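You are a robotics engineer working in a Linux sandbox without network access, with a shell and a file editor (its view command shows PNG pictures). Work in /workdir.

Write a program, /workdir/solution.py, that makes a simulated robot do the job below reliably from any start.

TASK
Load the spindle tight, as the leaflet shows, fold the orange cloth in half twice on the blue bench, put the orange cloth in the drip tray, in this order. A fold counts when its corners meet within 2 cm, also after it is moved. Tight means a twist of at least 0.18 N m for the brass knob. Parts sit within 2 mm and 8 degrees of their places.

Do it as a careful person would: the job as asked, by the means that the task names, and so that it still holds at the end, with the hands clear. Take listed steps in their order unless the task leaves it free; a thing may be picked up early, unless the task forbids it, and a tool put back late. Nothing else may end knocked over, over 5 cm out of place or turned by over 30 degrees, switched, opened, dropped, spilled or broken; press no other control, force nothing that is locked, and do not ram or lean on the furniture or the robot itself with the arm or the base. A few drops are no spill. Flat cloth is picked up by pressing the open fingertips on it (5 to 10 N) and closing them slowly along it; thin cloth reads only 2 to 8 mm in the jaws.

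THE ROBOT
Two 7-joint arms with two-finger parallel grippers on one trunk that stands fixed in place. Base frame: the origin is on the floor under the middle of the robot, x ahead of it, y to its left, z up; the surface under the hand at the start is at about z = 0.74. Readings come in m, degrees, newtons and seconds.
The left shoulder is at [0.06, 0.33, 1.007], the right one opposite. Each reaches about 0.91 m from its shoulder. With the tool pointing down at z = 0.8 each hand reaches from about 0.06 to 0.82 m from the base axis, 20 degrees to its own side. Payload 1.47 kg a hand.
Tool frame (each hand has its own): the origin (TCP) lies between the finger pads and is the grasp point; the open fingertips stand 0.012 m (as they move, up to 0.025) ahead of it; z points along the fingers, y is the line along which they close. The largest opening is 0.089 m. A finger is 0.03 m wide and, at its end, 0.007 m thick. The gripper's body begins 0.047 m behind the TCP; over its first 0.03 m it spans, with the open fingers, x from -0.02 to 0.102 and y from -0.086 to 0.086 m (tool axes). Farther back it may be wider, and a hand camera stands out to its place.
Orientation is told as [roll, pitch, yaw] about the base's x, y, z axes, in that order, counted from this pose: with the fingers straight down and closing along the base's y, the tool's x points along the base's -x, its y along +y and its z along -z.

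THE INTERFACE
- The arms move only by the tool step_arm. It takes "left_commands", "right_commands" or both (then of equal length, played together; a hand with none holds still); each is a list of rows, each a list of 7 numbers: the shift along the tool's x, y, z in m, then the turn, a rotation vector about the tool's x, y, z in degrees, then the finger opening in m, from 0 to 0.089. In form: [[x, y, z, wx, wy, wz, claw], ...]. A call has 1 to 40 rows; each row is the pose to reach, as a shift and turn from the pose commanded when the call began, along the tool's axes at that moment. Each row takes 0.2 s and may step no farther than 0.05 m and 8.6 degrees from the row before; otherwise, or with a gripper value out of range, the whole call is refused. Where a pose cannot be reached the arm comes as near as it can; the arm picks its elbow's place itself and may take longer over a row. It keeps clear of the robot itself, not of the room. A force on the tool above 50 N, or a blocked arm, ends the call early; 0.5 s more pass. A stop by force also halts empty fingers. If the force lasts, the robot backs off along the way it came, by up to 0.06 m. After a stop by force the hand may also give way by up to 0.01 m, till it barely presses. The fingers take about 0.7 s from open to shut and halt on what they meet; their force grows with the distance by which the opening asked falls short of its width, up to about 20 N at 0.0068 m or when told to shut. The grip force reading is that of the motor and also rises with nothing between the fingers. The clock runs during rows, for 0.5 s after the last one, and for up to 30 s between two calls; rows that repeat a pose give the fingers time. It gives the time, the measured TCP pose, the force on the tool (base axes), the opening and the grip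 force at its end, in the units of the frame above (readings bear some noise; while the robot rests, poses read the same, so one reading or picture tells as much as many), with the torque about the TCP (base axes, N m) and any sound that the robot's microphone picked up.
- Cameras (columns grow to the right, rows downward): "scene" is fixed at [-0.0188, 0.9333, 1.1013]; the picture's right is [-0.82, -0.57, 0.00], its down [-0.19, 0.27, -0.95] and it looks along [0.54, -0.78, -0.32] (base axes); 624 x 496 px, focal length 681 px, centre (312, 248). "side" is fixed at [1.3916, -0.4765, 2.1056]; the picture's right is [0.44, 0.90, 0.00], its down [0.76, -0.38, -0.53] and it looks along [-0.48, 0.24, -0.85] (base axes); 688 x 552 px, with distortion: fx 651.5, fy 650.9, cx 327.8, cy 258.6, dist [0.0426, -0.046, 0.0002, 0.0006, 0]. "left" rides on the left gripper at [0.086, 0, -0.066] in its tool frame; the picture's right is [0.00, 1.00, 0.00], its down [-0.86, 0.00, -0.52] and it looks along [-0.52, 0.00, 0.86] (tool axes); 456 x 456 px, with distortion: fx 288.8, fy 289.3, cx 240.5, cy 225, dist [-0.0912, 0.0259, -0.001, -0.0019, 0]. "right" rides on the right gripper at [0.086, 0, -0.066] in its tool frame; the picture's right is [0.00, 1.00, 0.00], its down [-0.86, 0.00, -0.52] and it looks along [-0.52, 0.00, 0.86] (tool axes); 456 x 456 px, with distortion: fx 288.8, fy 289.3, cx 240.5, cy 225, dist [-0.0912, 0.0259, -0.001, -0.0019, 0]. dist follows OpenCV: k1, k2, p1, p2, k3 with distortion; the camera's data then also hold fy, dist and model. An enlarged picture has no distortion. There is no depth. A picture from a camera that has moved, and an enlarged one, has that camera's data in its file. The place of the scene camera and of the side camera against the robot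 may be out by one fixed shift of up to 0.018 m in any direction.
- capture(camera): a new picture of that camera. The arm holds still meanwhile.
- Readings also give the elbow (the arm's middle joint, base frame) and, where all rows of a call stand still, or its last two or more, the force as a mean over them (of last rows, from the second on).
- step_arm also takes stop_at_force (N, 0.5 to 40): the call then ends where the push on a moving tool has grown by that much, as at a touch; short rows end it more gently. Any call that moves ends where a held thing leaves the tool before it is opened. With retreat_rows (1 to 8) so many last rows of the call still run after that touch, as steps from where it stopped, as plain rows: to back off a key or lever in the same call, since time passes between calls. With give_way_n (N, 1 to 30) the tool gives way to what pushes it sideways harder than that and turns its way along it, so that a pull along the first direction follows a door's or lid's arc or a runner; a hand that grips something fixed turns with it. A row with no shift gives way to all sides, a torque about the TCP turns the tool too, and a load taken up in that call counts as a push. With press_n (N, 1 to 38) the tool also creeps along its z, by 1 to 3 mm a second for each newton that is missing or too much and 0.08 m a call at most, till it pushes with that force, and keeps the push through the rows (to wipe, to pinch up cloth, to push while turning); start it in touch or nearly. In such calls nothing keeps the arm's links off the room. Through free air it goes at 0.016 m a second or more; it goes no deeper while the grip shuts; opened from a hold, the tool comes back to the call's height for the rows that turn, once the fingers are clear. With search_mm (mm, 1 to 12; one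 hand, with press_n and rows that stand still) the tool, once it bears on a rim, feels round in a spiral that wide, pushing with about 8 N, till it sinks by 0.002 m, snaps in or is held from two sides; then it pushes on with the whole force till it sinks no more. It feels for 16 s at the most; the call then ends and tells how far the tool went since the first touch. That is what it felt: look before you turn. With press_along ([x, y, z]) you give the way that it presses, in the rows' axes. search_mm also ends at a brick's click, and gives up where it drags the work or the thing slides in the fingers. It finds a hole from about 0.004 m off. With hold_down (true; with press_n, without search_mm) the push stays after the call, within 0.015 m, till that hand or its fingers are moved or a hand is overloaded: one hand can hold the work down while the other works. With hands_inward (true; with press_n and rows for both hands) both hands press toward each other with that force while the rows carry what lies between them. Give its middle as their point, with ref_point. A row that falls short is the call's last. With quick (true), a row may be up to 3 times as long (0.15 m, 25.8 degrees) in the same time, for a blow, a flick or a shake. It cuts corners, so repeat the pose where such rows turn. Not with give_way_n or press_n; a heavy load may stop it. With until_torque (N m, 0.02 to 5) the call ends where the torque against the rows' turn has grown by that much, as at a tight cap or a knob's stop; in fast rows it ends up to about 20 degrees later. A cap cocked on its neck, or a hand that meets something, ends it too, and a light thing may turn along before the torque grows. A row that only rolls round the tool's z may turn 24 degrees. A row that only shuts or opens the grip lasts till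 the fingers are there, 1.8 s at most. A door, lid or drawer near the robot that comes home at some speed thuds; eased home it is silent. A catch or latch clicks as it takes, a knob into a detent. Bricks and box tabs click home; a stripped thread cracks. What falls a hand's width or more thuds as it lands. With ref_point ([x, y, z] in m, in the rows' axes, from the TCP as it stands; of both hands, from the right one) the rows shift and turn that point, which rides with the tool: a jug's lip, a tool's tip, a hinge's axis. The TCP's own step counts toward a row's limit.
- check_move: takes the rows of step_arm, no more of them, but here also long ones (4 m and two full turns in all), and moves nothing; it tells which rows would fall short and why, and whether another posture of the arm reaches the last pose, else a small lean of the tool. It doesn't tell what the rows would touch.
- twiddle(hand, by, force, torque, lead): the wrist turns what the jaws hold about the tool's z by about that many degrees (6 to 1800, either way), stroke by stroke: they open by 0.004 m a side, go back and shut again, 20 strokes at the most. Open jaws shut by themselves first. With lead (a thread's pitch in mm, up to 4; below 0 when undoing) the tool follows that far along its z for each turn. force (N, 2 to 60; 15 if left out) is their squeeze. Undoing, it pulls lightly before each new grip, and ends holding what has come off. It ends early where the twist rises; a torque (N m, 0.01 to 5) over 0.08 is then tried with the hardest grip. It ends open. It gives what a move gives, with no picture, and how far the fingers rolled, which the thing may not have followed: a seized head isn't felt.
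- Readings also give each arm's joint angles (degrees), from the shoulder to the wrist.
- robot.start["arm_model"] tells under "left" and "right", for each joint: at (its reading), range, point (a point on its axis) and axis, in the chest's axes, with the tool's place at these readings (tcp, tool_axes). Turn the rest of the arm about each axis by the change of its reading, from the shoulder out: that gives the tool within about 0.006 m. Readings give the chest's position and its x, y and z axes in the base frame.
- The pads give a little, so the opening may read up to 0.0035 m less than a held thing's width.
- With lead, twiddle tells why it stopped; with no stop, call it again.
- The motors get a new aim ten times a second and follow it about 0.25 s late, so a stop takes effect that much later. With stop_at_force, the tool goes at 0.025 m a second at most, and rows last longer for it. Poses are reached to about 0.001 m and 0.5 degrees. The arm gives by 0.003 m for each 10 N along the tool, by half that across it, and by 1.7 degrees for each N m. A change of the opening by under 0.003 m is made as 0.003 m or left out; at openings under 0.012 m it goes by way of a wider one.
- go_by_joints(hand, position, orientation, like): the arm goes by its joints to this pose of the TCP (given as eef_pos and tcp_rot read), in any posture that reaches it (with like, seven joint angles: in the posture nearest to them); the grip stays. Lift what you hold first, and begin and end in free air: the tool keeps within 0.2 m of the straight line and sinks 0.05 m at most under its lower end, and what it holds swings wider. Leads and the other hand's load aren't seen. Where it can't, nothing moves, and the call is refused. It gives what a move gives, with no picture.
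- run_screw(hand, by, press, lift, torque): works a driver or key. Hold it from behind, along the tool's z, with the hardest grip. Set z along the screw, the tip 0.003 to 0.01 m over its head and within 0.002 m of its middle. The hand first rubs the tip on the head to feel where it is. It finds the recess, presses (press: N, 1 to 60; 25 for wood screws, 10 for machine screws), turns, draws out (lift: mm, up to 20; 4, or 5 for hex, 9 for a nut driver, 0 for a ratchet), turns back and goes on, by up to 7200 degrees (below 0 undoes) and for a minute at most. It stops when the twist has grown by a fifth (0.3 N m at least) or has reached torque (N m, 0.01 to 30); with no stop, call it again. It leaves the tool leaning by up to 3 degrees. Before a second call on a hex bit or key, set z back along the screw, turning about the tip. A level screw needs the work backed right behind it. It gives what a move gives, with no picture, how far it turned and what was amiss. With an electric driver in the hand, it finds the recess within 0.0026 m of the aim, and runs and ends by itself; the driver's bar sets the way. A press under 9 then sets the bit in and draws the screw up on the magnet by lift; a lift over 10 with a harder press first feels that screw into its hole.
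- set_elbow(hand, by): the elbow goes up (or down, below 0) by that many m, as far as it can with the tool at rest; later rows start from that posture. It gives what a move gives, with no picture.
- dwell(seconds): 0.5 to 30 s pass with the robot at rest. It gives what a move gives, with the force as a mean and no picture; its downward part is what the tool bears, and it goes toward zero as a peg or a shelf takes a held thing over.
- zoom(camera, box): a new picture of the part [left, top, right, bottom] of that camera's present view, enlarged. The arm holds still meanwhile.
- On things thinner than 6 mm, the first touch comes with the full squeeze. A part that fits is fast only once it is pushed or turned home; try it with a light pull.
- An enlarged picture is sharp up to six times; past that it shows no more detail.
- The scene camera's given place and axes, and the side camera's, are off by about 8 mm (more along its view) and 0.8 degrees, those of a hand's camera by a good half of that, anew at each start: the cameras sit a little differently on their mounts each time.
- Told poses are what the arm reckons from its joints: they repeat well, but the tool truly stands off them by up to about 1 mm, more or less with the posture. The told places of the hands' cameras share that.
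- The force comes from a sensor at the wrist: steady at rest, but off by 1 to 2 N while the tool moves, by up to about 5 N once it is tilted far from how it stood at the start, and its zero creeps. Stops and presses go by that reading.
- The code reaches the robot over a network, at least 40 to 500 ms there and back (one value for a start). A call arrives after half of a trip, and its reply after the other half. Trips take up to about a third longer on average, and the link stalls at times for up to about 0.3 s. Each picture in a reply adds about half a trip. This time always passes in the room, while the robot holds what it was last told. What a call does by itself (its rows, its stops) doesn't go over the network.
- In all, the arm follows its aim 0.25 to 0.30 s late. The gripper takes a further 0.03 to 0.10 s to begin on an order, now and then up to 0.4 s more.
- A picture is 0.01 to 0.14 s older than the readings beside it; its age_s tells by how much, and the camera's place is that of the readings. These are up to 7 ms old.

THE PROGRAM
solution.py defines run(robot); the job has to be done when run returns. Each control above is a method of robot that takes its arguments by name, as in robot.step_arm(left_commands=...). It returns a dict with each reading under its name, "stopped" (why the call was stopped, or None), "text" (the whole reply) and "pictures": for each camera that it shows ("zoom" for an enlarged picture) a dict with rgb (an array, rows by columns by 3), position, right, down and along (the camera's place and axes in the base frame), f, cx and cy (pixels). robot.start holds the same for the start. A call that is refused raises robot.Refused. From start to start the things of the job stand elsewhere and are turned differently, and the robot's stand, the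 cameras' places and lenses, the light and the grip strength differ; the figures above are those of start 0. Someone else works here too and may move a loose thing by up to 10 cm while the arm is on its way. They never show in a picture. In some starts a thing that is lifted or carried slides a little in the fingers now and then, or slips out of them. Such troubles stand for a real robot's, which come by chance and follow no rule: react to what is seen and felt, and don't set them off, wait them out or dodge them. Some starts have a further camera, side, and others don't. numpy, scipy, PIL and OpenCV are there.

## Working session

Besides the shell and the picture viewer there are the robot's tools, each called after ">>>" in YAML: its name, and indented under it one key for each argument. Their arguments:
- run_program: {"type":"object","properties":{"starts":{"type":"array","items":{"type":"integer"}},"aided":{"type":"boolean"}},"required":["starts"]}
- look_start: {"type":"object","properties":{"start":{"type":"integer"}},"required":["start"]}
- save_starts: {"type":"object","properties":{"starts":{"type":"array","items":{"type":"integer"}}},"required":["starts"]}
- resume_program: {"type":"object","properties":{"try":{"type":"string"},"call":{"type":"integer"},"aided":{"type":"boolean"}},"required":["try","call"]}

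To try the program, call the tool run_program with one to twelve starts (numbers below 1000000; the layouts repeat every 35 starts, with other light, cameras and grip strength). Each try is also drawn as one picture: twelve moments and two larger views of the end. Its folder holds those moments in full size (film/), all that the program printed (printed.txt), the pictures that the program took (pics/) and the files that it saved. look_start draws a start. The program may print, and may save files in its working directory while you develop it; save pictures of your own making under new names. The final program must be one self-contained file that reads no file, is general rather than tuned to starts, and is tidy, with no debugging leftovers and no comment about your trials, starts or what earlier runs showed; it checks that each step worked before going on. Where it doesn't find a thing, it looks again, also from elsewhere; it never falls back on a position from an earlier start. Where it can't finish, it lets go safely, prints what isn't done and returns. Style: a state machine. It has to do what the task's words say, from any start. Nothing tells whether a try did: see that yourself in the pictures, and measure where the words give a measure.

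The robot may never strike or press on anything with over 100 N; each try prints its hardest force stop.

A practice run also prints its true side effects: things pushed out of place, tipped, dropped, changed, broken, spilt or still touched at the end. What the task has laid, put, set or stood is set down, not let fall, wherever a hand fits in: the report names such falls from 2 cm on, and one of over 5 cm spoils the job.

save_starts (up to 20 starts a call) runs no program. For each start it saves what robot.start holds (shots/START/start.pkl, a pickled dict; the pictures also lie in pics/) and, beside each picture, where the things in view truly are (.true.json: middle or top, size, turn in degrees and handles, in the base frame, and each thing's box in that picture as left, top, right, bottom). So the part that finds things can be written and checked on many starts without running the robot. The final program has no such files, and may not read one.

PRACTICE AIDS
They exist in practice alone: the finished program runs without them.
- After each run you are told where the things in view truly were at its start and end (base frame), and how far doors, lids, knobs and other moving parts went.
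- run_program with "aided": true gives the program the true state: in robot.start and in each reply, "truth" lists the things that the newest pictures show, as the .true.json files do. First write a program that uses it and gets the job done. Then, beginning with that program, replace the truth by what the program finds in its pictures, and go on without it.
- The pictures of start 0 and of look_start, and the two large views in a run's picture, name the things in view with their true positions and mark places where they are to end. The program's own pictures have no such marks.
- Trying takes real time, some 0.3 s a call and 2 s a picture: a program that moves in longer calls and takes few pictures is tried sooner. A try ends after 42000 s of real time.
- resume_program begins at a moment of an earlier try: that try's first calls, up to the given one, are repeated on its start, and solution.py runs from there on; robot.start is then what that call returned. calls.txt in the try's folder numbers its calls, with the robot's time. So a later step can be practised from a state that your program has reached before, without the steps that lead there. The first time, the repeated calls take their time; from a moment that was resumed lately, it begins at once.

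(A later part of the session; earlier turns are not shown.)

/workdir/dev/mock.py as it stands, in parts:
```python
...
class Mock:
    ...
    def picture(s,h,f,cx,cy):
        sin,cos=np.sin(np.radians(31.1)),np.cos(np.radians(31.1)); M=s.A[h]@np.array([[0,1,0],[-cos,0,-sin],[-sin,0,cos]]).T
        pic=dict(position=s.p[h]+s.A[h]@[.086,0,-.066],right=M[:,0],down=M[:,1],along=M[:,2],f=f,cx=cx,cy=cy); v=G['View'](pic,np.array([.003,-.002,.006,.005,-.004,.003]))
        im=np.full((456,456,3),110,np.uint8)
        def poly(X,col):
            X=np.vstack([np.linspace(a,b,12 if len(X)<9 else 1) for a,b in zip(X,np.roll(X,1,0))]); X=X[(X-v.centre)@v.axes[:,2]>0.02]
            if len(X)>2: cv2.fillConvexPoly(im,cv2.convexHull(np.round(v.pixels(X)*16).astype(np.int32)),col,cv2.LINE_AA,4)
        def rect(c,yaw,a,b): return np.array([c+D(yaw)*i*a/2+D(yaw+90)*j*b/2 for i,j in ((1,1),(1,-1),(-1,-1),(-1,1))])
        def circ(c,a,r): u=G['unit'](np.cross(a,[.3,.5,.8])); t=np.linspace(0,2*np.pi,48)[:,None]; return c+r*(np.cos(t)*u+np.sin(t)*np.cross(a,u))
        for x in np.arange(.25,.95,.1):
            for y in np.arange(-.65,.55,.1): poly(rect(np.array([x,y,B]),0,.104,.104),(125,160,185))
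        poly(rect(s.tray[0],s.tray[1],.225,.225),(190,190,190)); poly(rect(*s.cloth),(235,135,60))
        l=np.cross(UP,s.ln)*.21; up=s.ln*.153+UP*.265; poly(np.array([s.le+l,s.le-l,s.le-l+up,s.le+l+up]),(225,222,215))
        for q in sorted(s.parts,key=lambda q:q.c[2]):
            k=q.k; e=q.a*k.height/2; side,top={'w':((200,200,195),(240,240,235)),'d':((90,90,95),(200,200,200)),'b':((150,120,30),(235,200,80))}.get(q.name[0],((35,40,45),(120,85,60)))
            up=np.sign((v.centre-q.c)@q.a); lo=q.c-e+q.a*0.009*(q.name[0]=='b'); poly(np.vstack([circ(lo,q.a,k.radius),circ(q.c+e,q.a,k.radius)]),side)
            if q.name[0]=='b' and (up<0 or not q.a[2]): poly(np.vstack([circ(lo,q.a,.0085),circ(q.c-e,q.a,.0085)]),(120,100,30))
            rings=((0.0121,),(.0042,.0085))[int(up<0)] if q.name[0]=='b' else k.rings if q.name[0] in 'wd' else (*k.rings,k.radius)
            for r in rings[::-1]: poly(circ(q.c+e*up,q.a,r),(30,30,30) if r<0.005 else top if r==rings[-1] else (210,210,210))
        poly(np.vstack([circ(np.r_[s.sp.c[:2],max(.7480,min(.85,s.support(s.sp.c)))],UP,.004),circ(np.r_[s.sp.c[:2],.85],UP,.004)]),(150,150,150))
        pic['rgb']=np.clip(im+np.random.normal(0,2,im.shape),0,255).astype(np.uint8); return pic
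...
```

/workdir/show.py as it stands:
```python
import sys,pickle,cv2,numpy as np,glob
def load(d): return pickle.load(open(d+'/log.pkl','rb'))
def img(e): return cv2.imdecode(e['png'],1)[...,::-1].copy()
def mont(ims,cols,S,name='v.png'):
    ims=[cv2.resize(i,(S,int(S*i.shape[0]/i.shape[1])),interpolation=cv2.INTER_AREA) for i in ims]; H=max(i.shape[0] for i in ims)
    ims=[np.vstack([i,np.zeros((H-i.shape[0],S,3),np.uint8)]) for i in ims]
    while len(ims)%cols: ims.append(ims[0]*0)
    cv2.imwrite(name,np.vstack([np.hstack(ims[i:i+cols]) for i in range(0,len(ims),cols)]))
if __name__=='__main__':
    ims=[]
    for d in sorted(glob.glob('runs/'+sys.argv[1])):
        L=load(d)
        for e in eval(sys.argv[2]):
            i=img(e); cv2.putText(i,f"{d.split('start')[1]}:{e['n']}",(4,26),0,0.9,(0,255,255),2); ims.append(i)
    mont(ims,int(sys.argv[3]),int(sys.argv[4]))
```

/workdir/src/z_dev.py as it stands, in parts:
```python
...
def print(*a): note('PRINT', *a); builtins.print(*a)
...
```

View /workdir/v.png

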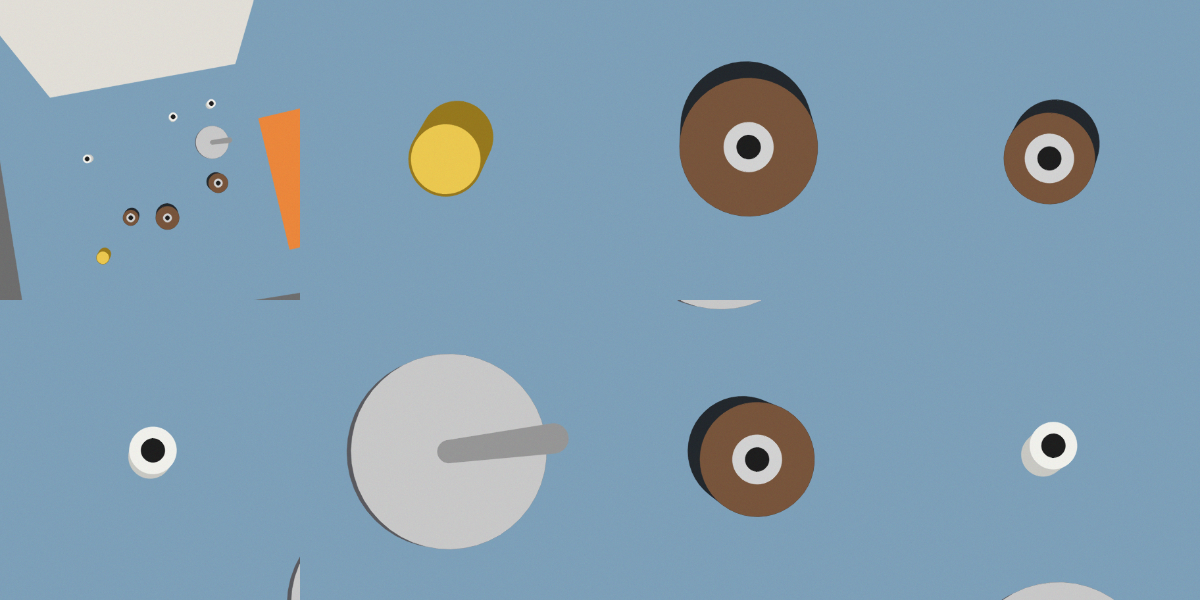

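```bash
cd /workdir && sed -i 's/((35,40,45),(120,85,60))/((35,40,45),(70,66,62))/' dev/mock.py && time ./mk2 0
```

```text
stack ['white spacer', 'large stator', 'white spacer', 'medium stator', 'white spacer', 'small stator', 'brass knob'] unused events []
wake survey seen 1 views 7 missing [] maxerr 9 
calibra fix [2.5, -0.7, 8.9] [ 0.72 -0.08 -0.06]
survey seen 1 views 7 missing [] maxerr 5 
fetch thread fetch thread fetch thread fetch thread fetch thread fetch thread fetch hold_ba start_k screw_d knob top 0.0
inspect cloth [ 0.456 -0.137] yaw 4 size [297.8, 287.6]
fold_on inspect cloth [ 0.461 -0.137] yaw 4 size [150.2, 286.2]
fold_ag inspect cloth [ 0.461 -0.096] yaw 4 size [149.1, 143.8]
stow inspect cloth [ 0.492 -0.451] yaw 8 size [148.1, 153.8]
in tray 0.0784
PRINT The spindle is loaded tight and the folded cloth lies in the drip tray.
seats [0.0, 0.0, 0.0, -0.0, 0.0, 0.0] spot errs [0.1, 0.9] time 227 pics 58
real	0m10.461s
user	0m10.163s
sys	0m0.369s
```

>>> run_program:
  starts: [0,1,2]
  aided: true

```text
start 0: the program ran to its end; ended at 783 s after 510 calls; force stops 0; side effects: none; picture: runs/033_start0/film.png
truly, at the start (base frame, m): dipping spindle middle [0.558, 0.13, 0.795], turned -176.0 degrees; white spacer middle [0.641, 0.12, 0.747], turned -160.0 degrees; large stator middle [0.415, 0.253, 0.75], turned 59.0 degrees; white spacer middle [0.626, 0.206, 0.747], turned 55.0 degrees; medium stator middle [0.47, 0.134, 0.748], turned 82.0 degrees; white spacer middle [0.566, 0.404, 0.747], turned -103.0 degrees; small stator middle [0.426, 0.331, 0.747], turned -12.0 degrees; brass knob middle [0.355, 0.401, 0.751], turned -77.0 degrees; orange cloth middle [0.455, -0.135, 0.741], its own corners [[0.314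, 0.017, 0.741], [0.299, -0.271, 0.741], [0.596, -0.287, 0.741], [0.608, -0.003, 0.741]], 100% lying open; blue bench top [0.6, -0.1, 0.74], turned -90.0 degrees; drip tray top [0.495, -0.453, 0.744], turned -82.0 degrees; leaflet middle [0.816, 0.261, 0.873], turned -89.0 degrees; drip tray middle [0.495, -0.453, 0.75], turned -82.0 degrees
truly, at the end (base frame, m): dipping spindle middle [0.549, 0.124, 0.795], turned 179.0 degrees; white spacer middle [0.549, 0.124, 0.755], turned -166.0 degrees; large stator middle [0.549, 0.124, 0.772], turned 49.0 degrees; white spacer middle [0.549, 0.124, 0.789], turned 40.0 degrees; medium stator middle [0.549, 0.124, 0.804], turned 65.0 degrees; white spacer middle [0.549, 0.124, 0.82], turned 164.0 degrees; small stator middle [0.549, 0.124, 0.834], turned 134.0 degrees; brass knob middle [0.33, 0.197, 0.753], turned 63.0 degrees; orange cloth middle [0.455, -0.135, 0.741], its own corners [[0.314, 0.017, 0.741], [0.299, -0.271, 0.741], [0.596, -0.287, 0.741], [0.608, -0.003, 0.741]], 100% lying open; blue bench top [0.6, -0.1, 0.74], turned -90.0 degrees; drip tray top [0.495, -0.453, 0.744], turned -82.0 degrees; drip tray middle [0.495, -0.453, 0.75], turned -82.0 degrees
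fetch: stopped in row 7 (left hand): the held thing left the tool; the commanded pose is now the measured one
fetch: the spacer is not where it was
fetch: stopped in row 7 (left hand): the held thing left the tool; the commanded pose is now the measured one
put_down: stopped in row 3 (left hand): the held thing left the tool; the commanded pose is now the measured one
fetch: the knob is not where it was
start_knob: the knob does not take the thread
start_knob: the knob does not take the thread
start_knob: stopped in row 3 (right hand): the held thing left the tool; the commanded pose is now the measured one
Not done: the spindle is not loaded tight; the cloth is not folded twice; the cloth is not in the drip tray.

start 1: the program ran to its end; ended at 747 s after 311 calls; force stops 0; side effects: none; picture: runs/033_start1/film.png
truly, at the start (base frame, m): dipping spindle middle [0.522, 0.353, 0.795], turned 2.0 degrees; white spacer middle [0.336, 0.17, 0.747], turned -94.0 degrees; large stator middle [0.546, 0.117, 0.75], turned 91.0 degrees; white spacer middle [0.568, 0.232, 0.747], turned -135.0 degrees; medium stator middle [0.338, 0.302, 0.748], turned 107.0 degrees; white spacer middle [0.568, 0.186, 0.747], turned 140.0 degrees; small stator middle [0.482, 0.198, 0.747], turned -11.0 degrees; brass knob middle [0.38, 0.07, 0.751], turned -130.0 degrees; orange cloth middle [0.428, -0.146, 0.741], its own corners [[0.296, 0.014, 0.741], [0.265, -0.273, 0.741], [0.561, -0.305, 0.741], [0.588, -0.023, 0.741]], 100% lying open; blue bench top [0.55, -0.1, 0.74], turned -90.0 degrees; drip tray top [0.444, -0.431, 0.744], turned -88.0 degrees; drip tray middle [0.444, -0.431, 0.75], turned -88.0 degrees
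truly, at the end (base frame, m): dipping spindle middle [0.53, 0.352, 0.795], turned 8.0 degrees; white spacer middle [0.53, 0.352, 0.82], turned -91.0 degrees; large stator middle [0.53, 0.352, 0.772], turned 101.0 degrees; white spacer middle [0.53, 0.352, 0.755], turned -128.0 degrees; medium stator middle [0.53, 0.352, 0.804], turned 123.0 degrees; white spacer middle [0.53, 0.352, 0.789], turned 150.0 degrees; small stator middle [0.53, 0.352, 0.834], turned -8.0 degrees; brass knob middle [0.53, 0.352, 0.853], turned 169.0 degrees; orange cloth middle [0.428, -0.146, 0.741], its own corners [[0.296, 0.014, 0.741], [0.265, -0.273, 0.741], [0.561, -0.305, 0.741], [0.588, -0.023, 0.741]], 100% lying open; blue bench top [0.55, -0.1, 0.74], turned -90.0 degrees; drip tray top [0.444, -0.431, 0.744], turned -88.0 degrees; drip tray middle [0.444, -0.431, 0.75], turned -88.0 degrees; leaflet middle [0.757, 0.189, 0.873], turned -96.0 degrees
fold_once: the left arm fell short
fold_once: the left arm fell short
fold_once: the left arm fell short
fold_once: the left arm fell short
fold_once: the left arm fell short
fold_once: the left arm fell short
Not done: the cloth is not folded twice; the cloth is not in the drip tray.

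start 2: the program ran to its end; ended at 299 s after 206 calls; force stops 0; side effects: none; picture: runs/033_start2/film.png
truly, at the start (base frame, m): dipping spindle middle [0.548, 0.15, 0.795], turned 102.0 degrees; white spacer middle [0.549, 0.277, 0.747], turned -178.0 degrees; large stator middle [0.662, 0.201, 0.75], turned -27.0 degrees; white spacer middle [0.702, 0.383, 0.747], turned 164.0 degrees; medium stator middle [0.458, 0.221, 0.748], turned -178.0 degrees; white spacer middle [0.545, 0.374, 0.747], turned 70.0 degrees; small stator middle [0.347, 0.154, 0.747], turned 149.0 degrees; brass knob middle [0.451, 0.156, 0.751], turned 81.0 degrees; orange cloth middle [0.573, -0.084, 0.741], its own corners [[0.421, 0.057, 0.741], [0.428, -0.232, 0.741], [0.725, -0.225, 0.741], [0.716, 0.059, 0.741]], 100% lying open; blue bench top [0.65, -0.05, 0.74], turned -90.0 degrees; drip tray top [0.621, -0.349, 0.744], turned -91.0 degrees; leaflet middle [0.862, 0.226, 0.873], turned -92.0 degrees; drip tray middle [0.621, -0.349, 0.75], turned -91.0 degrees
truly, at the end (base frame, m): dipping spindle middle [0.547, 0.15, 0.795], turned 102.0 degrees; white spacer middle [0.547, 0.149, 0.755], turned 180.0 degrees; large stator middle [0.547, 0.15, 0.772], turned -30.0 degrees; white spacer middle [0.547, 0.149, 0.82], turned 168.0 degrees; medium stator middle [0.547, 0.149, 0.804], turned -180.0 degrees; white spacer middle [0.547, 0.15, 0.789], turned 69.0 degrees; small stator middle [0.347, 0.154, 0.747], turned 149.0 degrees; brass knob middle [0.451, 0.156, 0.751], turned 81.0 degrees; orange cloth middle [0.573, -0.084, 0.741], its own corners [[0.421, 0.057, 0.741], [0.428, -0.232, 0.741], [0.725, -0.225, 0.741], [0.716, 0.059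, 0.741]], 100% lying open; blue bench top [0.65, -0.05, 0.74], turned -90.0 degrees; drip tray top [0.621, -0.349, 0.744], turned -91.0 degrees; drip tray middle [0.621, -0.349, 0.75], turned -91.0 degrees
fetch: the small stator is not where it was
fetch: the small stator is not where it was
fetch: the small stator is not where it was
fetch: the small stator is not where it was
fetch: the small stator is not where it was
fetch: the small stator is not where it was
Not done: the spindle is not loaded tight; the cloth is not folded twice; the cloth is not in the drip tray.
```

```bash
cd /workdir && ./lg 033 'twiddle|PRINT'
```

```text
## 0
[2]survey seen 1 views 7 missing [] maxerr 8
[12]calibr fix [3.4, -1.4, -3.9] [-0.26  0.05  0.26]
[31]survey seen 1 views 7 missing [] maxerr 5
[95]fetch   ! 105 stopped in row 7 (left hand): the held thing left the tool; the commanded pose is now the measured one
   sound 105 heard: thud
[110]survey seen 1 views 4 missing [] maxerr 5
[127]thread   ! 135 stopped in row 4 (left hand): it sank and bears again, or is held from two sides; the commanded pose is now the measured
   search 135 ['the left tool went since the first touch: [-0.002, 0.0015, -0.0155]', 'stopped in row 4 (left hand): it sank and bears again, or is held from two sides; the commanded pose is now the me
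[138]fetch   spot err 143 spacer [-24.6, -51.6]
[148]survey seen 1 views 3 missing [] maxerr 4
[182]thread   ! 190 stopped in row 4 (left hand): it sank and bears again, or is held from two sides; the commanded pose is now the measured
   search 190 ['the left tool went since the first touch: [-0.0008, 0.0002, -0.0214]', 'stopped in row 4 (left hand): it sank and bears again, or is held from two sides; the commanded pose is now the m
[193]fetch   ! 203 stopped in row 7 (left hand): the held thing left the tool; the commanded pose is now the measured one
   sound 203 heard: thud
[208]survey seen 1 views 1 missing [] maxerr 6 [('knob', array([0.291, 0.164]), array([-0., -0., -1.]), 180)]
[222]put_do   ! 226 stopped in row 3 (left hand): the held thing left the tool; the commanded pose is now the measured one
   sound 226 heard: thud, thud
[234]survey seen 1 views 1 missing [] maxerr 6 [('knob', array([0.301, 0.274]), array([-0., -0., -1.]), 180)]
[261]survey seen 1 views 1 missing [] maxerr 3 [('knob', array([0.523, 0.247]), array([0., 0., 1.]), 90)]
[274]survey seen 1 views 1 missing [] maxerr 3 [('knob', array([0.523, 0.247]), array([0., 0., 1.]), 90)]
[278]fetch   spot err 280 knob [8.1, -2.2]
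   spot err 283 knob [12.4, -2.7]
[287]hold_b   held err [-11.9, -3.0, 1.8] 90
   held err [-12.6, -2.5, 1.9] 90
[296]start_   held err [-9.7, -9.2, 1.6] 90
   held err [-8.6, -9.0, 2.0] 90
   ! 320 stopped in row 4 (left hand): it sank and bears again, or is held from two sides; the commanded pose is now the measured
   search 320 ['the left tool went since the first touch: [0.0022, -0.0017, -0.008]', 'stopped in row 4 (left hand): it sank and bears again, or is held from two sides; the commanded pose is now the me
   held err [-9.8, -9.3, 1.6] 90
   ! 336 stopped in row 4 (left hand): it sank and bears again, or is held from two sides; the commanded pose is now the measured
   search 336 ['the left tool went since the first touch: [0.0019, -0.0016, -0.0079]', 'stopped in row 4 (left hand): it sank and bears again, or is held from two sides; the commanded pose is now the m
[350]survey seen 1 views 0 missing [] maxerr 2
[363]survey seen 1 views 1 missing [] maxerr 3 [('knob', array([0.6  , 0.278]), array([0., 0., 1.]), 90)]
[367]fetch   spot err 369 knob [8.6, -1.3]
   spot err 372 knob [12.5, -2.0]
[377]hold_b   held err [-13.0, -3.2, 1.5] 89
   held err [-12.0, -2.9, 1.8] 89
[386]start_   held err [-9.0, -8.5, 1.3] 90
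   held err [-9.0, -8.5, 1.7] 86
   ! 406 stopped in row 4 (left hand): it sank and bears again, or is held from two sides; the commanded pose is now the measured
   search 406 ['the left tool went since the first touch: [0.0035, -0.0017, -0.0079]', 'stopped in row 4 (left hand): it sank and bears again, or is held from two sides; the commanded pose is now the m
   held err [-9.4, -9.2, 2.3] 90
   ! 421 stopped in row 4 (left hand): it sank and bears again, or is held from two sides; the commanded pose is now the measured
   search 421 ['the left tool went since the first touch: [0.0028, -0.002, -0.008]', 'stopped in row 4 (left hand): it sank and bears again, or is held from two sides; the commanded pose is now the mea
[433]survey seen 1 views 0 missing [] maxerr 2
[446]survey seen 1 views 1 missing [] maxerr 4 [('knob', array([0.598, 0.271]), array([0., 0., 1.]), 90)]
[450]fetch   spot err 455 knob [11.1, -2.0]
[460]hold_b   held err [-11.5, -2.8, 1.8] 90
   held err [-11.4, -3.1, 2.0] 89
[469]start_   held err [-9.0, -8.5, 1.9] 90
   held err [-8.2, -8.1, 2.0] 89
   ! 491 stopped in row 4 (left hand): it sank and bears again, or is held from two sides; the commanded pose is now the measured
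   search 491 ['the left tool went since the first touch: [0.0027, -0.0021, -0.008]', 'stopped in row 4 (left hand): it sank and bears again, or is held from two sides; the commanded pose is now the me
   ! 497 stopped in row 3 (right hand): the held thing left the tool; the commanded pose is now the measured one
[506]put_do seats [-0.2, 0.1, -2.0, -0.1, -0.4, -0.2] spot errs [0.8, 57.1] time 783.1 pics 107
## 1
[2]survey seen 2 views 7 missing [] maxerr 4
[16]calibr fix [2.4, 0.3, -0.5] [ 0.28 -0.2  -0.23]
[37]survey seen 2 views 7 missing [] maxerr 6
[97]thread   search 104 ['the left tool went since the first touch: [-0.0003, -0.0001, -0.0017]']
[117]thread   search 124 ['the left tool went since the first touch: [0.0048, -0.0023, -0.0035]']
[197]screw_ knob top -0.0004
[216]inspec cloth [ 0.431 -0.147] yaw -7 size [298.4, 293.0] own [[-154, 143], [-149, -145], [148, -140], [140, 143]] near 289 far 415
 cloth [ 0.43  -0.148] yaw -7 size [297.2, 292.0] own [[-153, 145], [-149, -144], [148, -140], [142, 143]] near 289 far 415
[231]survey seen 1 views 0 missing [] maxerr 4
[234]inspec cloth [ 0.431 -0.148] yaw -6 size [296.8, 292.2] own [[-152, 146], [-151, -142], [147, -141], [143, 142]] near 289 far 415
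[247]survey seen 1 views 0 missing [] maxerr 4
[250]inspec cloth [ 0.431 -0.148] yaw -7 size [298.3, 292.7] own [[-154, 144], [-149, -144], [149, -140], [141, 144]] near 289 far 415
[263]survey seen 1 views 0 missing [] maxerr 4
[266]inspec cloth [ 0.431 -0.148] yaw -7 size [298.9, 293.0] own [[-154, 144], [-149, -145], [149, -140], [141, 144]] near 289 far 415
[279]survey seen 1 views 0 missing [] maxerr 4
[282]inspec cloth [ 0.431 -0.148] yaw -6 size [297.1, 292.3] own [[-152, 146], [-150, -143], [147, -141], [142, 142]] near 289 far 415
[295]survey seen 1 views 0 missing [] maxerr 4
[298]inspec cloth [ 0.431 -0.148] yaw -7 size [298.5, 292.6] own [[-154, 144], [-149, -145], [149, -139], [141, 144]] near 289 far 415
[305]give_u seats [-0.2, -0.1, -2.0, -3.8, -0.2, -0.1] spot errs [0.6, 1.8] time 747.2 pics 71
## 2
[2]survey seen 1 views 7 missing [] maxerr 8
[12]calibr fix [8.0, -4.0, 6.1] [ 0.49 -1.66  2.7 ]
[34]survey seen 1 views 7 missing [] maxerr 15
[44]fetch   spot err 46 spacer [-0.8, -2.5]
[52]thread   spot err 56 spindle [-1.1, -2.6]
   search 60 ['the left tool went since the first touch: [0.0015, 0.0024, -0.0764]']
[63]fetch   spot err 65 large stator [-2.3, -0.4]
[72]thread   spot err 76 spindle [-2.4, -1.5]
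   search 79 ['the left tool went since the first touch: [0.0007, 0.0015, -0.0749]']
[128]thread   ! 136 stopped in row 4 (left hand): it sank and bears again, or is held from two sides; the commanded pose is now the measured
   search 136 ['the left tool went since the first touch: [-0.0006, 0.0009, -0.0347]', 'stopped in row 4 (left hand): it sank and bears again, or is held from two sides; the commanded pose is now the m
[139]fetch   spot err 141 small stator [2.5, 15.1]
[146]survey seen 1 views 2 missing [] maxerr 16
[151]fetch   spot err 153 small stator [2.3, 15.4]
[158]survey seen 1 views 2 missing [] maxerr 15
[163]fetch   spot err 165 small stator [2.3, 15.2]
[170]survey seen 1 views 2 missing [] maxerr 16
[175]fetch   spot err 177 small stator [2.5, 15.4]
[182]survey seen 1 views 2 missing [] maxerr 16
[187]fetch   spot err 189 small stator [2.4, 15.4]
[194]survey seen 1 views 2 missing [] maxerr 15
[199]fetch   spot err 201 small stator [2.2, 15.2]
[201]give_u seats [-0.4, -0.4, -0.0, -0.2, 0.0] spot errs [1.6, 15.6] time 298.9 pics 65
```

```bash
cd /workdir && sed -n 1,40p runs/033_start2/trace.txt | cut -c1-200 | grep -n '' | sed -n 3,22p; python3 show.py '033_start2' '[e for e in L if e["state"]=="calibrate"]+[e for e in L if e["state"]=="survey"][:1]' 4 300; python3 - <<'E'
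import pickle,numpy as np
L=pickle.load(open('/workdir/runs/033_start2/log.pkl','rb'))
for e in L:
    if e['state']=='calibrate': print(e['n'],e['kind'],e['guess'],e['found'],[ (t['name'],t['centre']) for t in e['truth'] if t['name']==e['kind']])
E
```

```text
3:3 9.3 step_arm l 8  [0.5213, 0.2559, 1.0692] [0.1, 30.7, 170.9] [1.1, 0.8, -1.1] 0.089 0.1 [3, -24, 5, 135, 4, 38, -3] 
4:13 19.9 step_arm l 18  [0.4516, 0.2218, 0.9148] [0.2, 0.0, 54.5] [0.0, 0.4, 0.1] 0.0304 0.0 [25, -8, -9, 135, -2, 54, -109] 
5:14 21.1 step_arm l 2  [0.4518, 0.2219, 0.9151] [0.2, 0.0, 54.7] [0.0, 0.4, 0.1] 0.0304 0.0 [25, -8, -9, 135, -2, 54, -109] 
6:15 22.3 step_arm l 2  [0.4515, 0.223, 0.9143] [0.2, 0.0, 54.7] [0.1, -0.1, 0.2] 0.0304 0.0 [25, -8, -9, 135, -2, 53, -109] 
7:17 26.8 step_arm l 16  [0.4518, 0.2229, 0.9143] [-0.1, 0.3, 164.7] [0.1, -0.1, 0.2] 0.0304 0.2 [16, -8, -1, 136, 0, 53, 0] 
8:18 28.0 step_arm l 2  [0.4518, 0.2229, 0.9143] [-0.1, 0.3, 164.5] [-0.3, -0.1, 0.2] 0.0304 0.1 [16, -8, -1, 136, 0, 53, 0] 
9:19 29.2 step_arm l 2  [0.4514, 0.2227, 0.9153] [0.3, -0.1, 165.0] [0.1, 0.2, 0.0] 0.0304 0.0 [16, -8, -1, 135, 0, 53, 0] 
10:21 33.7 step_arm l 16  [0.4514, 0.2226, 0.9146] [0.0, -0.2, -85.2] [0.3, -0.3, -0.4] 0.0304 0.1 [8, -8, 8, 135, 2, 53, 109] 
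11:22 34.9 step_arm l 2  [0.4515, 0.2227, 0.9146] [0.0, -0.2, -85.4] [0.2, -0.2, -0.5] 0.0304 0.1 [8, -8, 8, 135, 2, 53, 109] 
12:24 36.6 step_arm l 2  [0.4515, 0.2227, 0.9147] [0.0, -0.2, -85.4] [0.1, -0.2, -0.6] 0.0304 0.0 [8, -8, 8, 135, 2, 53, 109] 
13:25 38.2 step_arm l 4  [0.451, 0.2229, 0.8196] [-0.1, -0.2, -85.4] [0.0, -0.1, 0.2] 0.0304 0.0 [7, 2, 8, 142, 0, 36, 110] 
14:26 39.6 step_arm l 2  [0.4515, 0.2219, 0.8198] [-0.2, 0.0, -85.1] [0.3, -0.1, -0.2] 0.0304 0.0 [8, 3, 8, 141, 0, 36, 111] 
15:28 44.4 step_arm l 18  [0.4518, 0.2217, 0.9148] [-0.2, 0.0, 164.7] [0.2, 0.0, -0.2] 0.0304 0.1 [14, -8, 1, 135, 0, 53, 0] 
16:29 46.0 step_arm l 4  [0.4521, 0.2224, 0.8197] [-0.2, 0.0, 164.9] [-0.1, -0.2, 0.0] 0.0304 0.0 [14, 3, 1, 141, 0, 36, 1] 
17:31 50.9 step_arm l 18  [0.4518, 0.222, 0.9149] [-0.1, -0.2, 54.8] [0.2, 0.3, 0.0] 0.0304 0.0 [21, -8, -6, 135, -1, 53, -109] 
18:32 52.5 step_arm l 4  [0.4517, 0.2219, 0.8192] [0.2, -0.1, 54.9] [-0.2, 0.0, 0.1] 0.0304 0.1 [21, 3, -6, 141, 0, 36, -110] 
19:33 53.7 step_arm l 2  [0.4516, 0.222, 0.8206] [0.1, -0.1, 55.0] [-0.1, 0.2, 0.1] 0.0304 0.0 [21, 2, -6, 141, 0, 36, -110] 
20:35 59.2 step_arm l 20  [0.5213, 0.2569, 1.0691] [0.4, 31.1, 171.3] [1.4, 1.4, -1.4] 0.089 0.1 [3, -24, 5, 136, 4, 37, -3] 
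21:45 68.0 step_arm l 9  [0.5635, 0.2807, 0.9132] [0.2, -22.0, 170.0] [-0.7, -0.2, 0.2] 0.0317 0.0 [2, 28, 5, 86, -3, 88, -2] 
22:47 70.0 step_arm l 4  [0.5571, 0.2729, 0.8019] [0.2, -22.0, 170.0] [-0.6, -1.0, 0.5] 0.0317 0.1 [3, 35, 5, 95, -4, 72, -1] 
16 medium stator [0.45167174 0.22253998 0.74      ] [0.46445198 0.22376092 0.74      ] [('medium stator', [0.458, 0.221, 0.748])]
20 medium stator [0.46445198 0.22376092 0.74      ] [0.4537622 0.2252726 0.74     ] [('medium stator', [0.458, 0.221, 0.748])]
23 medium stator [0.4537622 0.2252726 0.74     ] [0.45571973 0.21507657 0.74      ] [('medium stator', [0.458, 0.221, 0.748])]
27 medium stator [0.45814787 0.22067965 0.74      ] [0.45485579 0.22033446 0.74      ] [('medium stator', [0.458, 0.221, 0.748])]
30 medium stator [0.45485579 0.22033446 0.74      ] [0.45870446 0.22369661 0.74      ] [('medium stator', [0.458, 0.221, 0.748])]
34 medium stator [0.45870446 0.22369661 0.74      ] [0.4606404  0.21840564 0.74      ] [('medium stator', [0.458, 0.221, 0.748])]
```

View /workdir/v.png

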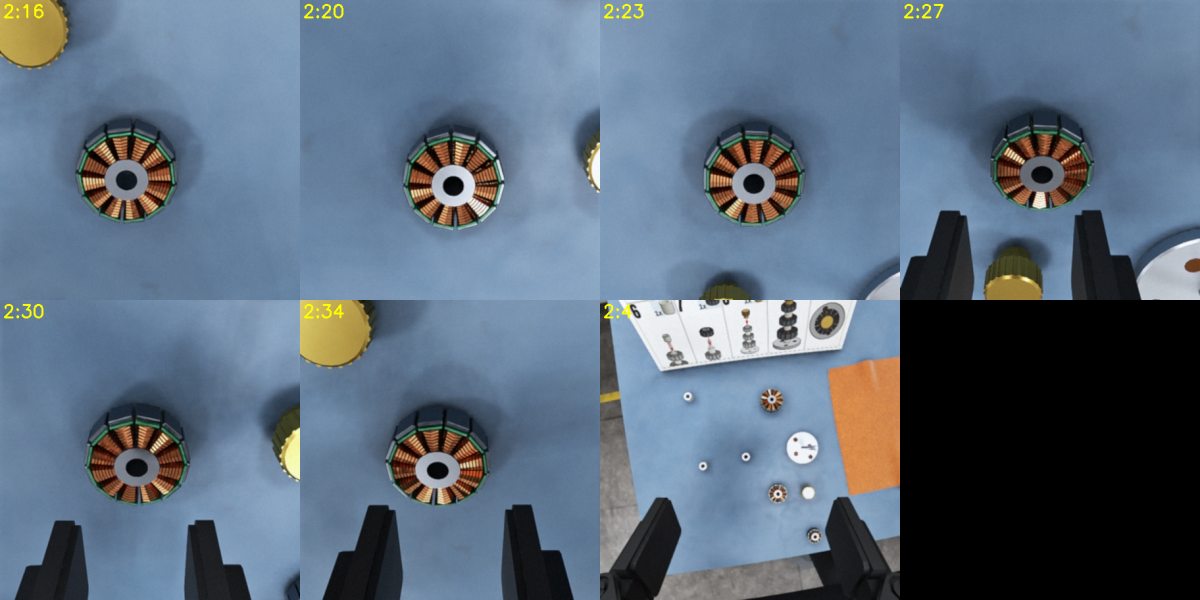

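```bash
cd /workdir; awk '$1>=214 && $1<=231' runs/033_start1/trace.txt | cut -c1-190; echo; awk '$1>=208 && $1<=262' runs/033_start0/trace.txt | cut -c1-190
```

```text
214 494.0 step_arm r 5  [0.4675, 0.2623, 0.9691] [0.2, 63.5, -124.4] [-0.7, 0.3, -1.2] 0.0536 0.0 [62, 30, -10, 112, -9, -26, 11] 
215 497.9 go_by_joints r 0  [0.3208, -0.4498, 1.057] [0.0, 0.2, 180.0] [0.1, -0.6, -0.6] 0.0536 0.0 [-5, -40, -14, 135, -9, 84, -15] 
217 503.1 step_arm l 20  [0.4157, -0.0069, 1.0694] [0.0, 31.3, 136.4] [-0.2, 0.5, -0.3] 0.0888 0.1 [40, -20, 3, 132, 2, 36, -2] 
219 505.9 step_arm l 4  [0.4084, -0.1162, 1.0724] [0.1, 22.2, 127.8] [-0.4, 0.5, -0.3] 0.0888 0.0 [44, 0, 8, 107, 0, 51, 0] 
221 509.4 step_arm l 8  [0.446, -0.0179, 0.9271] [-0.2, 0.1, 83.2] [-0.4, 0.3, -0.3] 0.04 0.0 [37, 12, 6, 110, -1, 59, -54] 
222 513.5 step_arm r 13  [0.4147, -0.2771, 0.9257] [-0.1, 0.0, -97.1] [0.2, -0.4, -0.5] 0.0396 0.0 [24, -19, -15, 143, -6, 56, -70] 
223 518.3 step_arm l 20  [0.4461, -0.0183, 0.8715] [-0.2, 0.1, 83.2] [-0.2, 0.5, -0.2] 0.04 0.1 [37, 16, 6, 114, -2, 51, -53] 
223 518.3 step_arm r 20  [0.4144, -0.2775, 0.8713] [0.0, -0.3, 113.1] [0.0, -0.4, -0.4] 0.0396 0.0 [4, -13, 4, 148, 2, 45, 74] 
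224 523.1 step_arm l 20  [0.4463, -0.0186, 0.8167] [-0.1, 0.1, 83.2] [-0.2, 0.6, 0.0] 0.04 0.0 [39, 21, 3, 116, -2, 43, -54] 
224 523.1 step_arm r 20  [0.4145, -0.2769, 0.8157] [-0.2, -0.1, -36.8] [0.3, -0.4, -0.7] 0.0396 0.0 [-78, -67, 84, 144, 71, 75, 176] 
225 524.3 step_arm l 8  [0.4459, -0.0179, 0.811] [-0.1, 0.1, 83.3] [-0.4, 0.6, -0.1] 0.04 0.0 [39, 22, 3, 116, -2, 42, -54] 
225 524.3 step_arm r 8  [0.4146, -0.2779, 0.8135] [0.0, 0.1, -42.3] [-0.3, -0.7, -0.3] 0.0396 0.1 [-86, -109, 76, 143, 90, 114, 175] 
226 525.8 step_arm l 1  [0.4459, -0.0179, 0.8111] [-0.2, 0.1, 83.3] [-0.3, 0.4, 0.0] 0.056 0.2 [39, 22, 3, 116, -2, 42, -54] 
227 527.7 step_arm l 6  [0.4461, -0.0184, 0.9241] [0.2, -0.1, 83.3] [-0.4, 0.5, -0.3] 0.056 0.0 [38, 12, 4, 109, -1, 59, -54] 
228 529.2 step_arm r 1  [0.4146, -0.2778, 0.8136] [0.1, 0.2, -42.3] [-0.2, -0.5, -0.3] 0.0556 0.0 [-86, -108, 76, 143, 90, 113, 175] 
229 531.4 step_arm r 6  [0.4144, -0.2768, 0.924] [-0.1, -0.2, -42.3] [0.4, -0.3, -0.6] 0.0556 0.0 [-91, -94, 60, 135, 71, 114, 173] 
230 536.1 step_arm r 20  [0.3547, -0.386, 1.0083] [0.1, 0.2, 98.9] [0.2, -0.5, -0.4] 0.0556 0.1 [-81, -61, 46, 138, 39, 92, 29] 
231 539.0 step_arm r 11  [0.3199, -0.4487, 1.0567] [0.0, 0.3, -180.0] [-0.1, -0.7, -0.6] 0.0556 0.0 [-65, -45, 27, 135, 19, 87, -46] 

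208 261.4 step_arm r 2  [0.3201, -0.4502, 1.0569] [-0.1, -0.2, -180.0] [0.2, 0.0, 0.0] 0.0888 0.1 [-4, -39, -14, 135, -9, 84, -15] 
209 263.7 step_arm l 8  [0.5213, 0.2559, 1.0695] [-0.1, 30.8, 170.9] [0.5, 0.2, 0.0] 0.0888 0.0 [-30, -29, 34, 134, 27, 42, -20] 
213 267.7 step_arm l 9  [0.2995, 0.1617, 0.9122] [-0.1, -17.9, 169.9] [0.5, 0.5, 0.3] 0.0456 0.1 [-25, -27, 51, 141, 24, 78, 0] 
215 269.4 step_arm l 4  [0.2939, 0.159, 0.8098] [0.0, -17.9, 169.9] [0.3, 0.4, 0.6] 0.0456 0.1 [-30, -10, 63, 149, 19, 54, 7] 
216 270.4 step_arm l 2  [0.294, 0.1591, 0.8099] [0.0, -17.9, 169.9] [0.4, 0.4, 0.4] 0.0456 0.1 [-30, -10, 63, 149, 19, 54, 7] 
218 271.6 step_arm l 2  [0.2943, 0.1598, 0.7957] [0.0, -18.2, 170.0] [0.1, 0.4, 0.4] 0.0456 0.0 [-32, -5, 64, 150, 15, 50, 10] 
219 272.6 step_arm l 2  [0.295, 0.1589, 0.7946] [0.0, -18.1, 170.0] [0.1, 0.5, 0.2] 0.0456 0.1 [-32, -5, 65, 150, 14, 50, 11] 
220 274.2 step_arm l 1 {'stop_at_force': 6} [0.2948, 0.1596, 0.7706] [-0.1, -18.2, 170.1] [0.1, 0.5, 0.4] 0.0456 0.1 [-36, 6, 67, 151, 2, 44, 20] 
221 275.4 step_arm l 1  [0.2946, 0.1596, 0.7705] [-0.1, -18.2, 170.1] [0.1, 0.4, 0.6] 0.0264 19.7 [-36, 6, 67, 151, 2, 44, 20] 
222 277.4 step_arm l 7  [0.2945, 0.1598, 0.9247] [0.0, -17.8, 170.1] [0.3, 0.3, -0.4] 0.0264 19.9 [-25, -30, 51, 140, 26, 81, -1] 
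223 279.9 step_arm l 9  [0.3193, 0.45, 1.0568] [0.0, 0.0, -179.8] [0.2, 0.2, -0.5] 0.0264 20.0 [-40, -39, 10, 135, 6, 83, -32] 
224 283.2 go_by_joints l 0  [0.5049, 0.2522, 0.963] [-0.4, 62.8, 169.8] [0.7, 0.1, -1.3] 0.0264 20.2 [8, -8, 2, 169, 0, -43, 0] 
225 284.4 step_arm l 3  [0.5045, 0.2526, 0.913] [0.4, 63.0, 170.6] [0.9, 0.1, -1.6] 0.0264 20.4 [8, 7, 2, 168, 0, -58, 0] 
226 285.5 step_arm l 6  [0.5048, 0.2525, 0.8563] [0.4, 63.0, 170.5] [0.7, -0.1, -0.3] 0.0 16.3 [8, 25, 2, 164, 0, -72, -1] stopped in row 3 (left hand): the held t
227 286.3 step_arm l 1  [0.5044, 0.2526, 0.8558] [0.3, 63.0, 170.5] [0.6, -0.4, -0.4] 0.0161 0.0 [8, 25, 2, 164, 0, -72, -1] 
228 287.8 step_arm l 4  [0.5044, 0.2523, 0.8633] [0.3, 63.0, 170.5] [0.8, 0.0, -0.4] 0.0161 0.0 [8, 23, 2, 164, 0, -70, -1] 
229 289.6 step_arm l 6  [0.4553, 0.2611, 0.8784] [0.4, 63.0, 170.5] [0.9, 0.2, -0.5] 0.0161 0.1 [8, 16, 2, 174, 0, -73, 0] 
230 291.2 step_arm l 5  [0.4247, 0.266, 1.0627] [0.1, 63.0, 170.0] [0.8, -0.2, 0.1] 0.0161 0.1 [10, -57, -10, 176, -30, -2, 20] 
231 293.7 go_by_joints l 0  [0.3201, 0.45, 1.0567] [-0.2, 0.0, 179.9] [0.5, 0.5, 0.4] 0.0161 0.1 [-9, -39, -11, 135, -7, 83, -17] 
232 294.5 step_arm r 1  [0.3201, -0.4502, 1.0569] [-0.1, -0.2, -180.0] [0.1, -0.2, 0.2] 0.0888 0.1 [-4, -39, -14, 135, -9, 84, -15] 
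233 295.3 step_arm r 1  [0.32, -0.4502, 1.0569] [-0.1, -0.2, -180.0] [0.0, -0.1, 0.3] 0.0888 0.1 [-4, -39, -14, 135, -9, 84, -15] 
234 296.3 step_arm r 2  [0.32, -0.4502, 1.0569] [-0.1, -0.2, -180.0] [0.2, -0.2, 0.2] 0.0888 0.0 [-4, -39, -14, 135, -9, 84, -15] 
235 298.8 step_arm l 8  [0.5216, 0.2556, 1.069] [0.2, 30.8, 171.0] [0.6, 0.5, 0.1] 0.0888 0.1 [3, -24, 5, 136, 4, 38, -3] 
239 302.7 step_arm l 8  [0.3086, 0.2723, 0.9118] [0.0, -18.3, 170.0] [0.4, 0.3, 0.4] 0.0456 0.0 [5, -23, 7, 147, 3, 74, 0] 
241 304.3 step_arm l 4  [0.3028, 0.2713, 0.8101] [0.0, -18.3, 170.0] [0.2, 0.6, 0.5] 0.0456 0.1 [5, -11, 8, 156, 3, 53, 0] 
242 305.3 step_arm l 2  [0.3035, 0.2722, 0.81] [0.0, -17.5, 170.0] [0.3, 0.2, 0.5] 0.0456 0.0 [5, -12, 8, 157, 3, 52, 0] 
244 306.5 step_arm l 2  [0.3039, 0.2715, 0.7951] [0.0, -17.7, 170.0] [-0.2, 0.3, 0.6] 0.0456 0.1 [5, -9, 8, 157, 3, 49, 1] 
245 308.0 step_arm l 1 {'stop_at_force': 6} [0.3039, 0.2722, 0.7708] [0.0, -17.7, 170.0] [0.2, 0.6, 0.7] 0.0456 0.1 [4, -4, 8, 158, 2, 44, 1] 
246 309.2 step_arm l 1  [0.304, 0.2723, 0.771] [0.0, -17.7, 170.0] [0.1, 0.6, 0.7] 0.0257 19.9 [4, -4, 8, 158, 2, 44, 1] 
247 311.3 step_arm l 7  [0.3032, 0.272, 0.9247] [0.0, -17.7, 170.0] [0.0, 0.6, -0.4] 0.0257 19.6 [5, -26, 7, 147, 3, 77, 0] 
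248 313.5 step_arm l 7  [0.319, 0.4508, 1.057] [-0.1, 0.2, -179.8] [0.3, 0.5, -0.5] 0.0257 20.4 [-8, -40, -12, 135, -8, 83, -16] 
249 316.8 go_by_joints l 0  [0.5039, 0.2526, 0.9631] [-0.1, 62.8, 169.9] [0.6, 0.2, -1.4] 0.0257 19.6 [9, -9, 1, 169, 0, -43, 0] 
250 318.0 step_arm l 3  [0.5045, 0.2527, 0.9131] [-0.2, 62.9, 169.9] [0.5, 0.3, -1.4] 0.0257 20.6 [9, 7, 1, 168, 0, -58, 0] 
251 319.8 step_arm l 6  [0.5041, 0.2526, 0.7883] [-0.2, 62.8, 169.9] [0.9, 0.0, -1.2] 0.0257 20.2 [9, 44, 1, 156, 0, -83, -1] 
252 321.7 step_arm l 1 {'stop_at_force': 2.5} [0.5048, 0.2528, 0.7665] [-0.2, 62.9, 169.9] [0.4, 0.1, -0.1] 0.0257 20.2 [9, 50, 1, 153, 0, -85, -1] stopped in row 1 (left hand): the force 
253 322.7 step_arm l 1  [0.5048, 0.2529, 0.7664] [-0.2, 62.9, 169.9] [0.5, 0.2, -0.4] 0.0461 0.0 [9, 50, 1, 153, 0, -85, -1] 
254 323.5 step_arm l 1  [0.5048, 0.2528, 0.7665] [-0.2, 62.9, 169.9] [0.5, 0.2, -0.4] 0.0619 0.1 [9, 50, 1, 153, 0, -85, -1] 
255 324.9 step_arm l 4  [0.5047, 0.2526, 0.7733] [-0.2, 62.9, 169.9] [0.8, -0.2, -0.2] 0.0619 0.1 [9, 48, 1, 154, 0, -85, -1] 
256 326.8 step_arm l 6  [0.4545, 0.2612, 0.7883] [0.6, 63.2, 170.6] [0.9, -0.1, -0.2] 0.0619 0.1 [8, 47, 1, 163, 0, -93, -1] 
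257 329.5 step_arm l 5  [0.424, 0.2663, 0.9727] [0.8, 63.1, 170.8] [0.8, -0.5, -0.5] 0.0619 0.0 [106, 57, -124, 176, -56, -69, 66] 
258 335.1 go_by_joints l 0  [0.3202, 0.45, 1.0568] [0.2, 0.0, 179.9] [0.3, 0.2, 0.3] 0.0619 0.1 [-9, -39, -12, 135, -7, 83, -17] 
259 335.9 step_arm r 1  [0.3201, -0.4502, 1.0569] [-0.1, -0.2, -180.0] [-0.2, -0.2, 0.5] 0.0888 0.0 [-4, -39, -14, 135, -9, 84, -15] 
260 336.7 step_arm r 1  [0.3201, -0.4502, 1.0569] [-0.1, -0.2, -180.0] [-0.1, -0.1, 0.4] 0.0888 0.0 [-4, -39, -14, 135, -9, 84, -15] 
261 337.7 step_arm r 2  [0.3201, -0.4502, 1.0569] [-0.1, -0.2, -180.0] [-0.1, -0.3, 0.4] 0.0888 0.2 [-4, -39, -14, 135, -9, 84, -15] 
262 340.8 step_arm l 8  [0.5216, 0.2571, 1.0699] [0.1, 31.1, 171.1] [0.6, 0.3, 0.1] 0.0888 0.1 [3, -24, 5, 136, 4, 37, -3] 
```

```bash
cd /workdir && python3 show.py '033_start0' '[e for e in L if 208<=e["n"]<=295 and (e.get("kind")=="knob")][:12]' 4 300; python3 - <<'E'
import pickle,numpy as np
L=pickle.load(open('/workdir/runs/033_start0/log.pkl','rb'))
for e in L:
    if 200<e['n']<300 and e.get('kind')=='knob': print(e['n'],e['tag'],e['guess'][:2].round(3),e.get('found'),[ (t['centre'],t['tilt'],t.get('yaw')) for t in e['truth'] if t['name']=='brass knob'])
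E
```

```text
212 identify [0.292 0.164] None [([0.286, 0.161, 0.751], 180, 80.0)]
214 locate [0.291 0.164] [0.28535927 0.1609267  0.74      ] [([0.286, 0.161, 0.751], 180, 80.0)]
217 locate [0.285 0.161] [0.28566476 0.16101579 0.74      ] [([0.286, 0.161, 0.751], 180, 80.0)]
238 identify [0.304 0.274] None [([0.295, 0.273, 0.751], 180, 66.0)]
240 locate [0.301 0.274] [0.29433993 0.27330532 0.74      ] [([0.295, 0.273, 0.751], 180, 66.0)]
243 locate [0.294 0.273] [0.29507622 0.27307732 0.74      ] [([0.295, 0.273, 0.751], 180, 66.0)]
265 identify [0.524 0.248] None [([0.52, 0.247, 0.753], 90, 80.0)]
267 locate [0.523 0.247] [0.52050215 0.24667256 0.74      ] [([0.52, 0.247, 0.753], 90, 80.0)]
269 locate [0.521 0.247] [0.52050215 0.24667256 0.74      ] [([0.52, 0.247, 0.753], 90, 80.0)]
278 identify [0.524 0.248] None [([0.52, 0.247, 0.753], 90, 80.0)]
280 locate [0.523 0.247] [0.52809177 0.24483407 0.74      ] [([0.52, 0.247, 0.753], 90, 80.0)]
283 locate [0.528 0.245] [0.5323771  0.24431592 0.74      ] [([0.52, 0.247, 0.753], 90, 80.0)]
```

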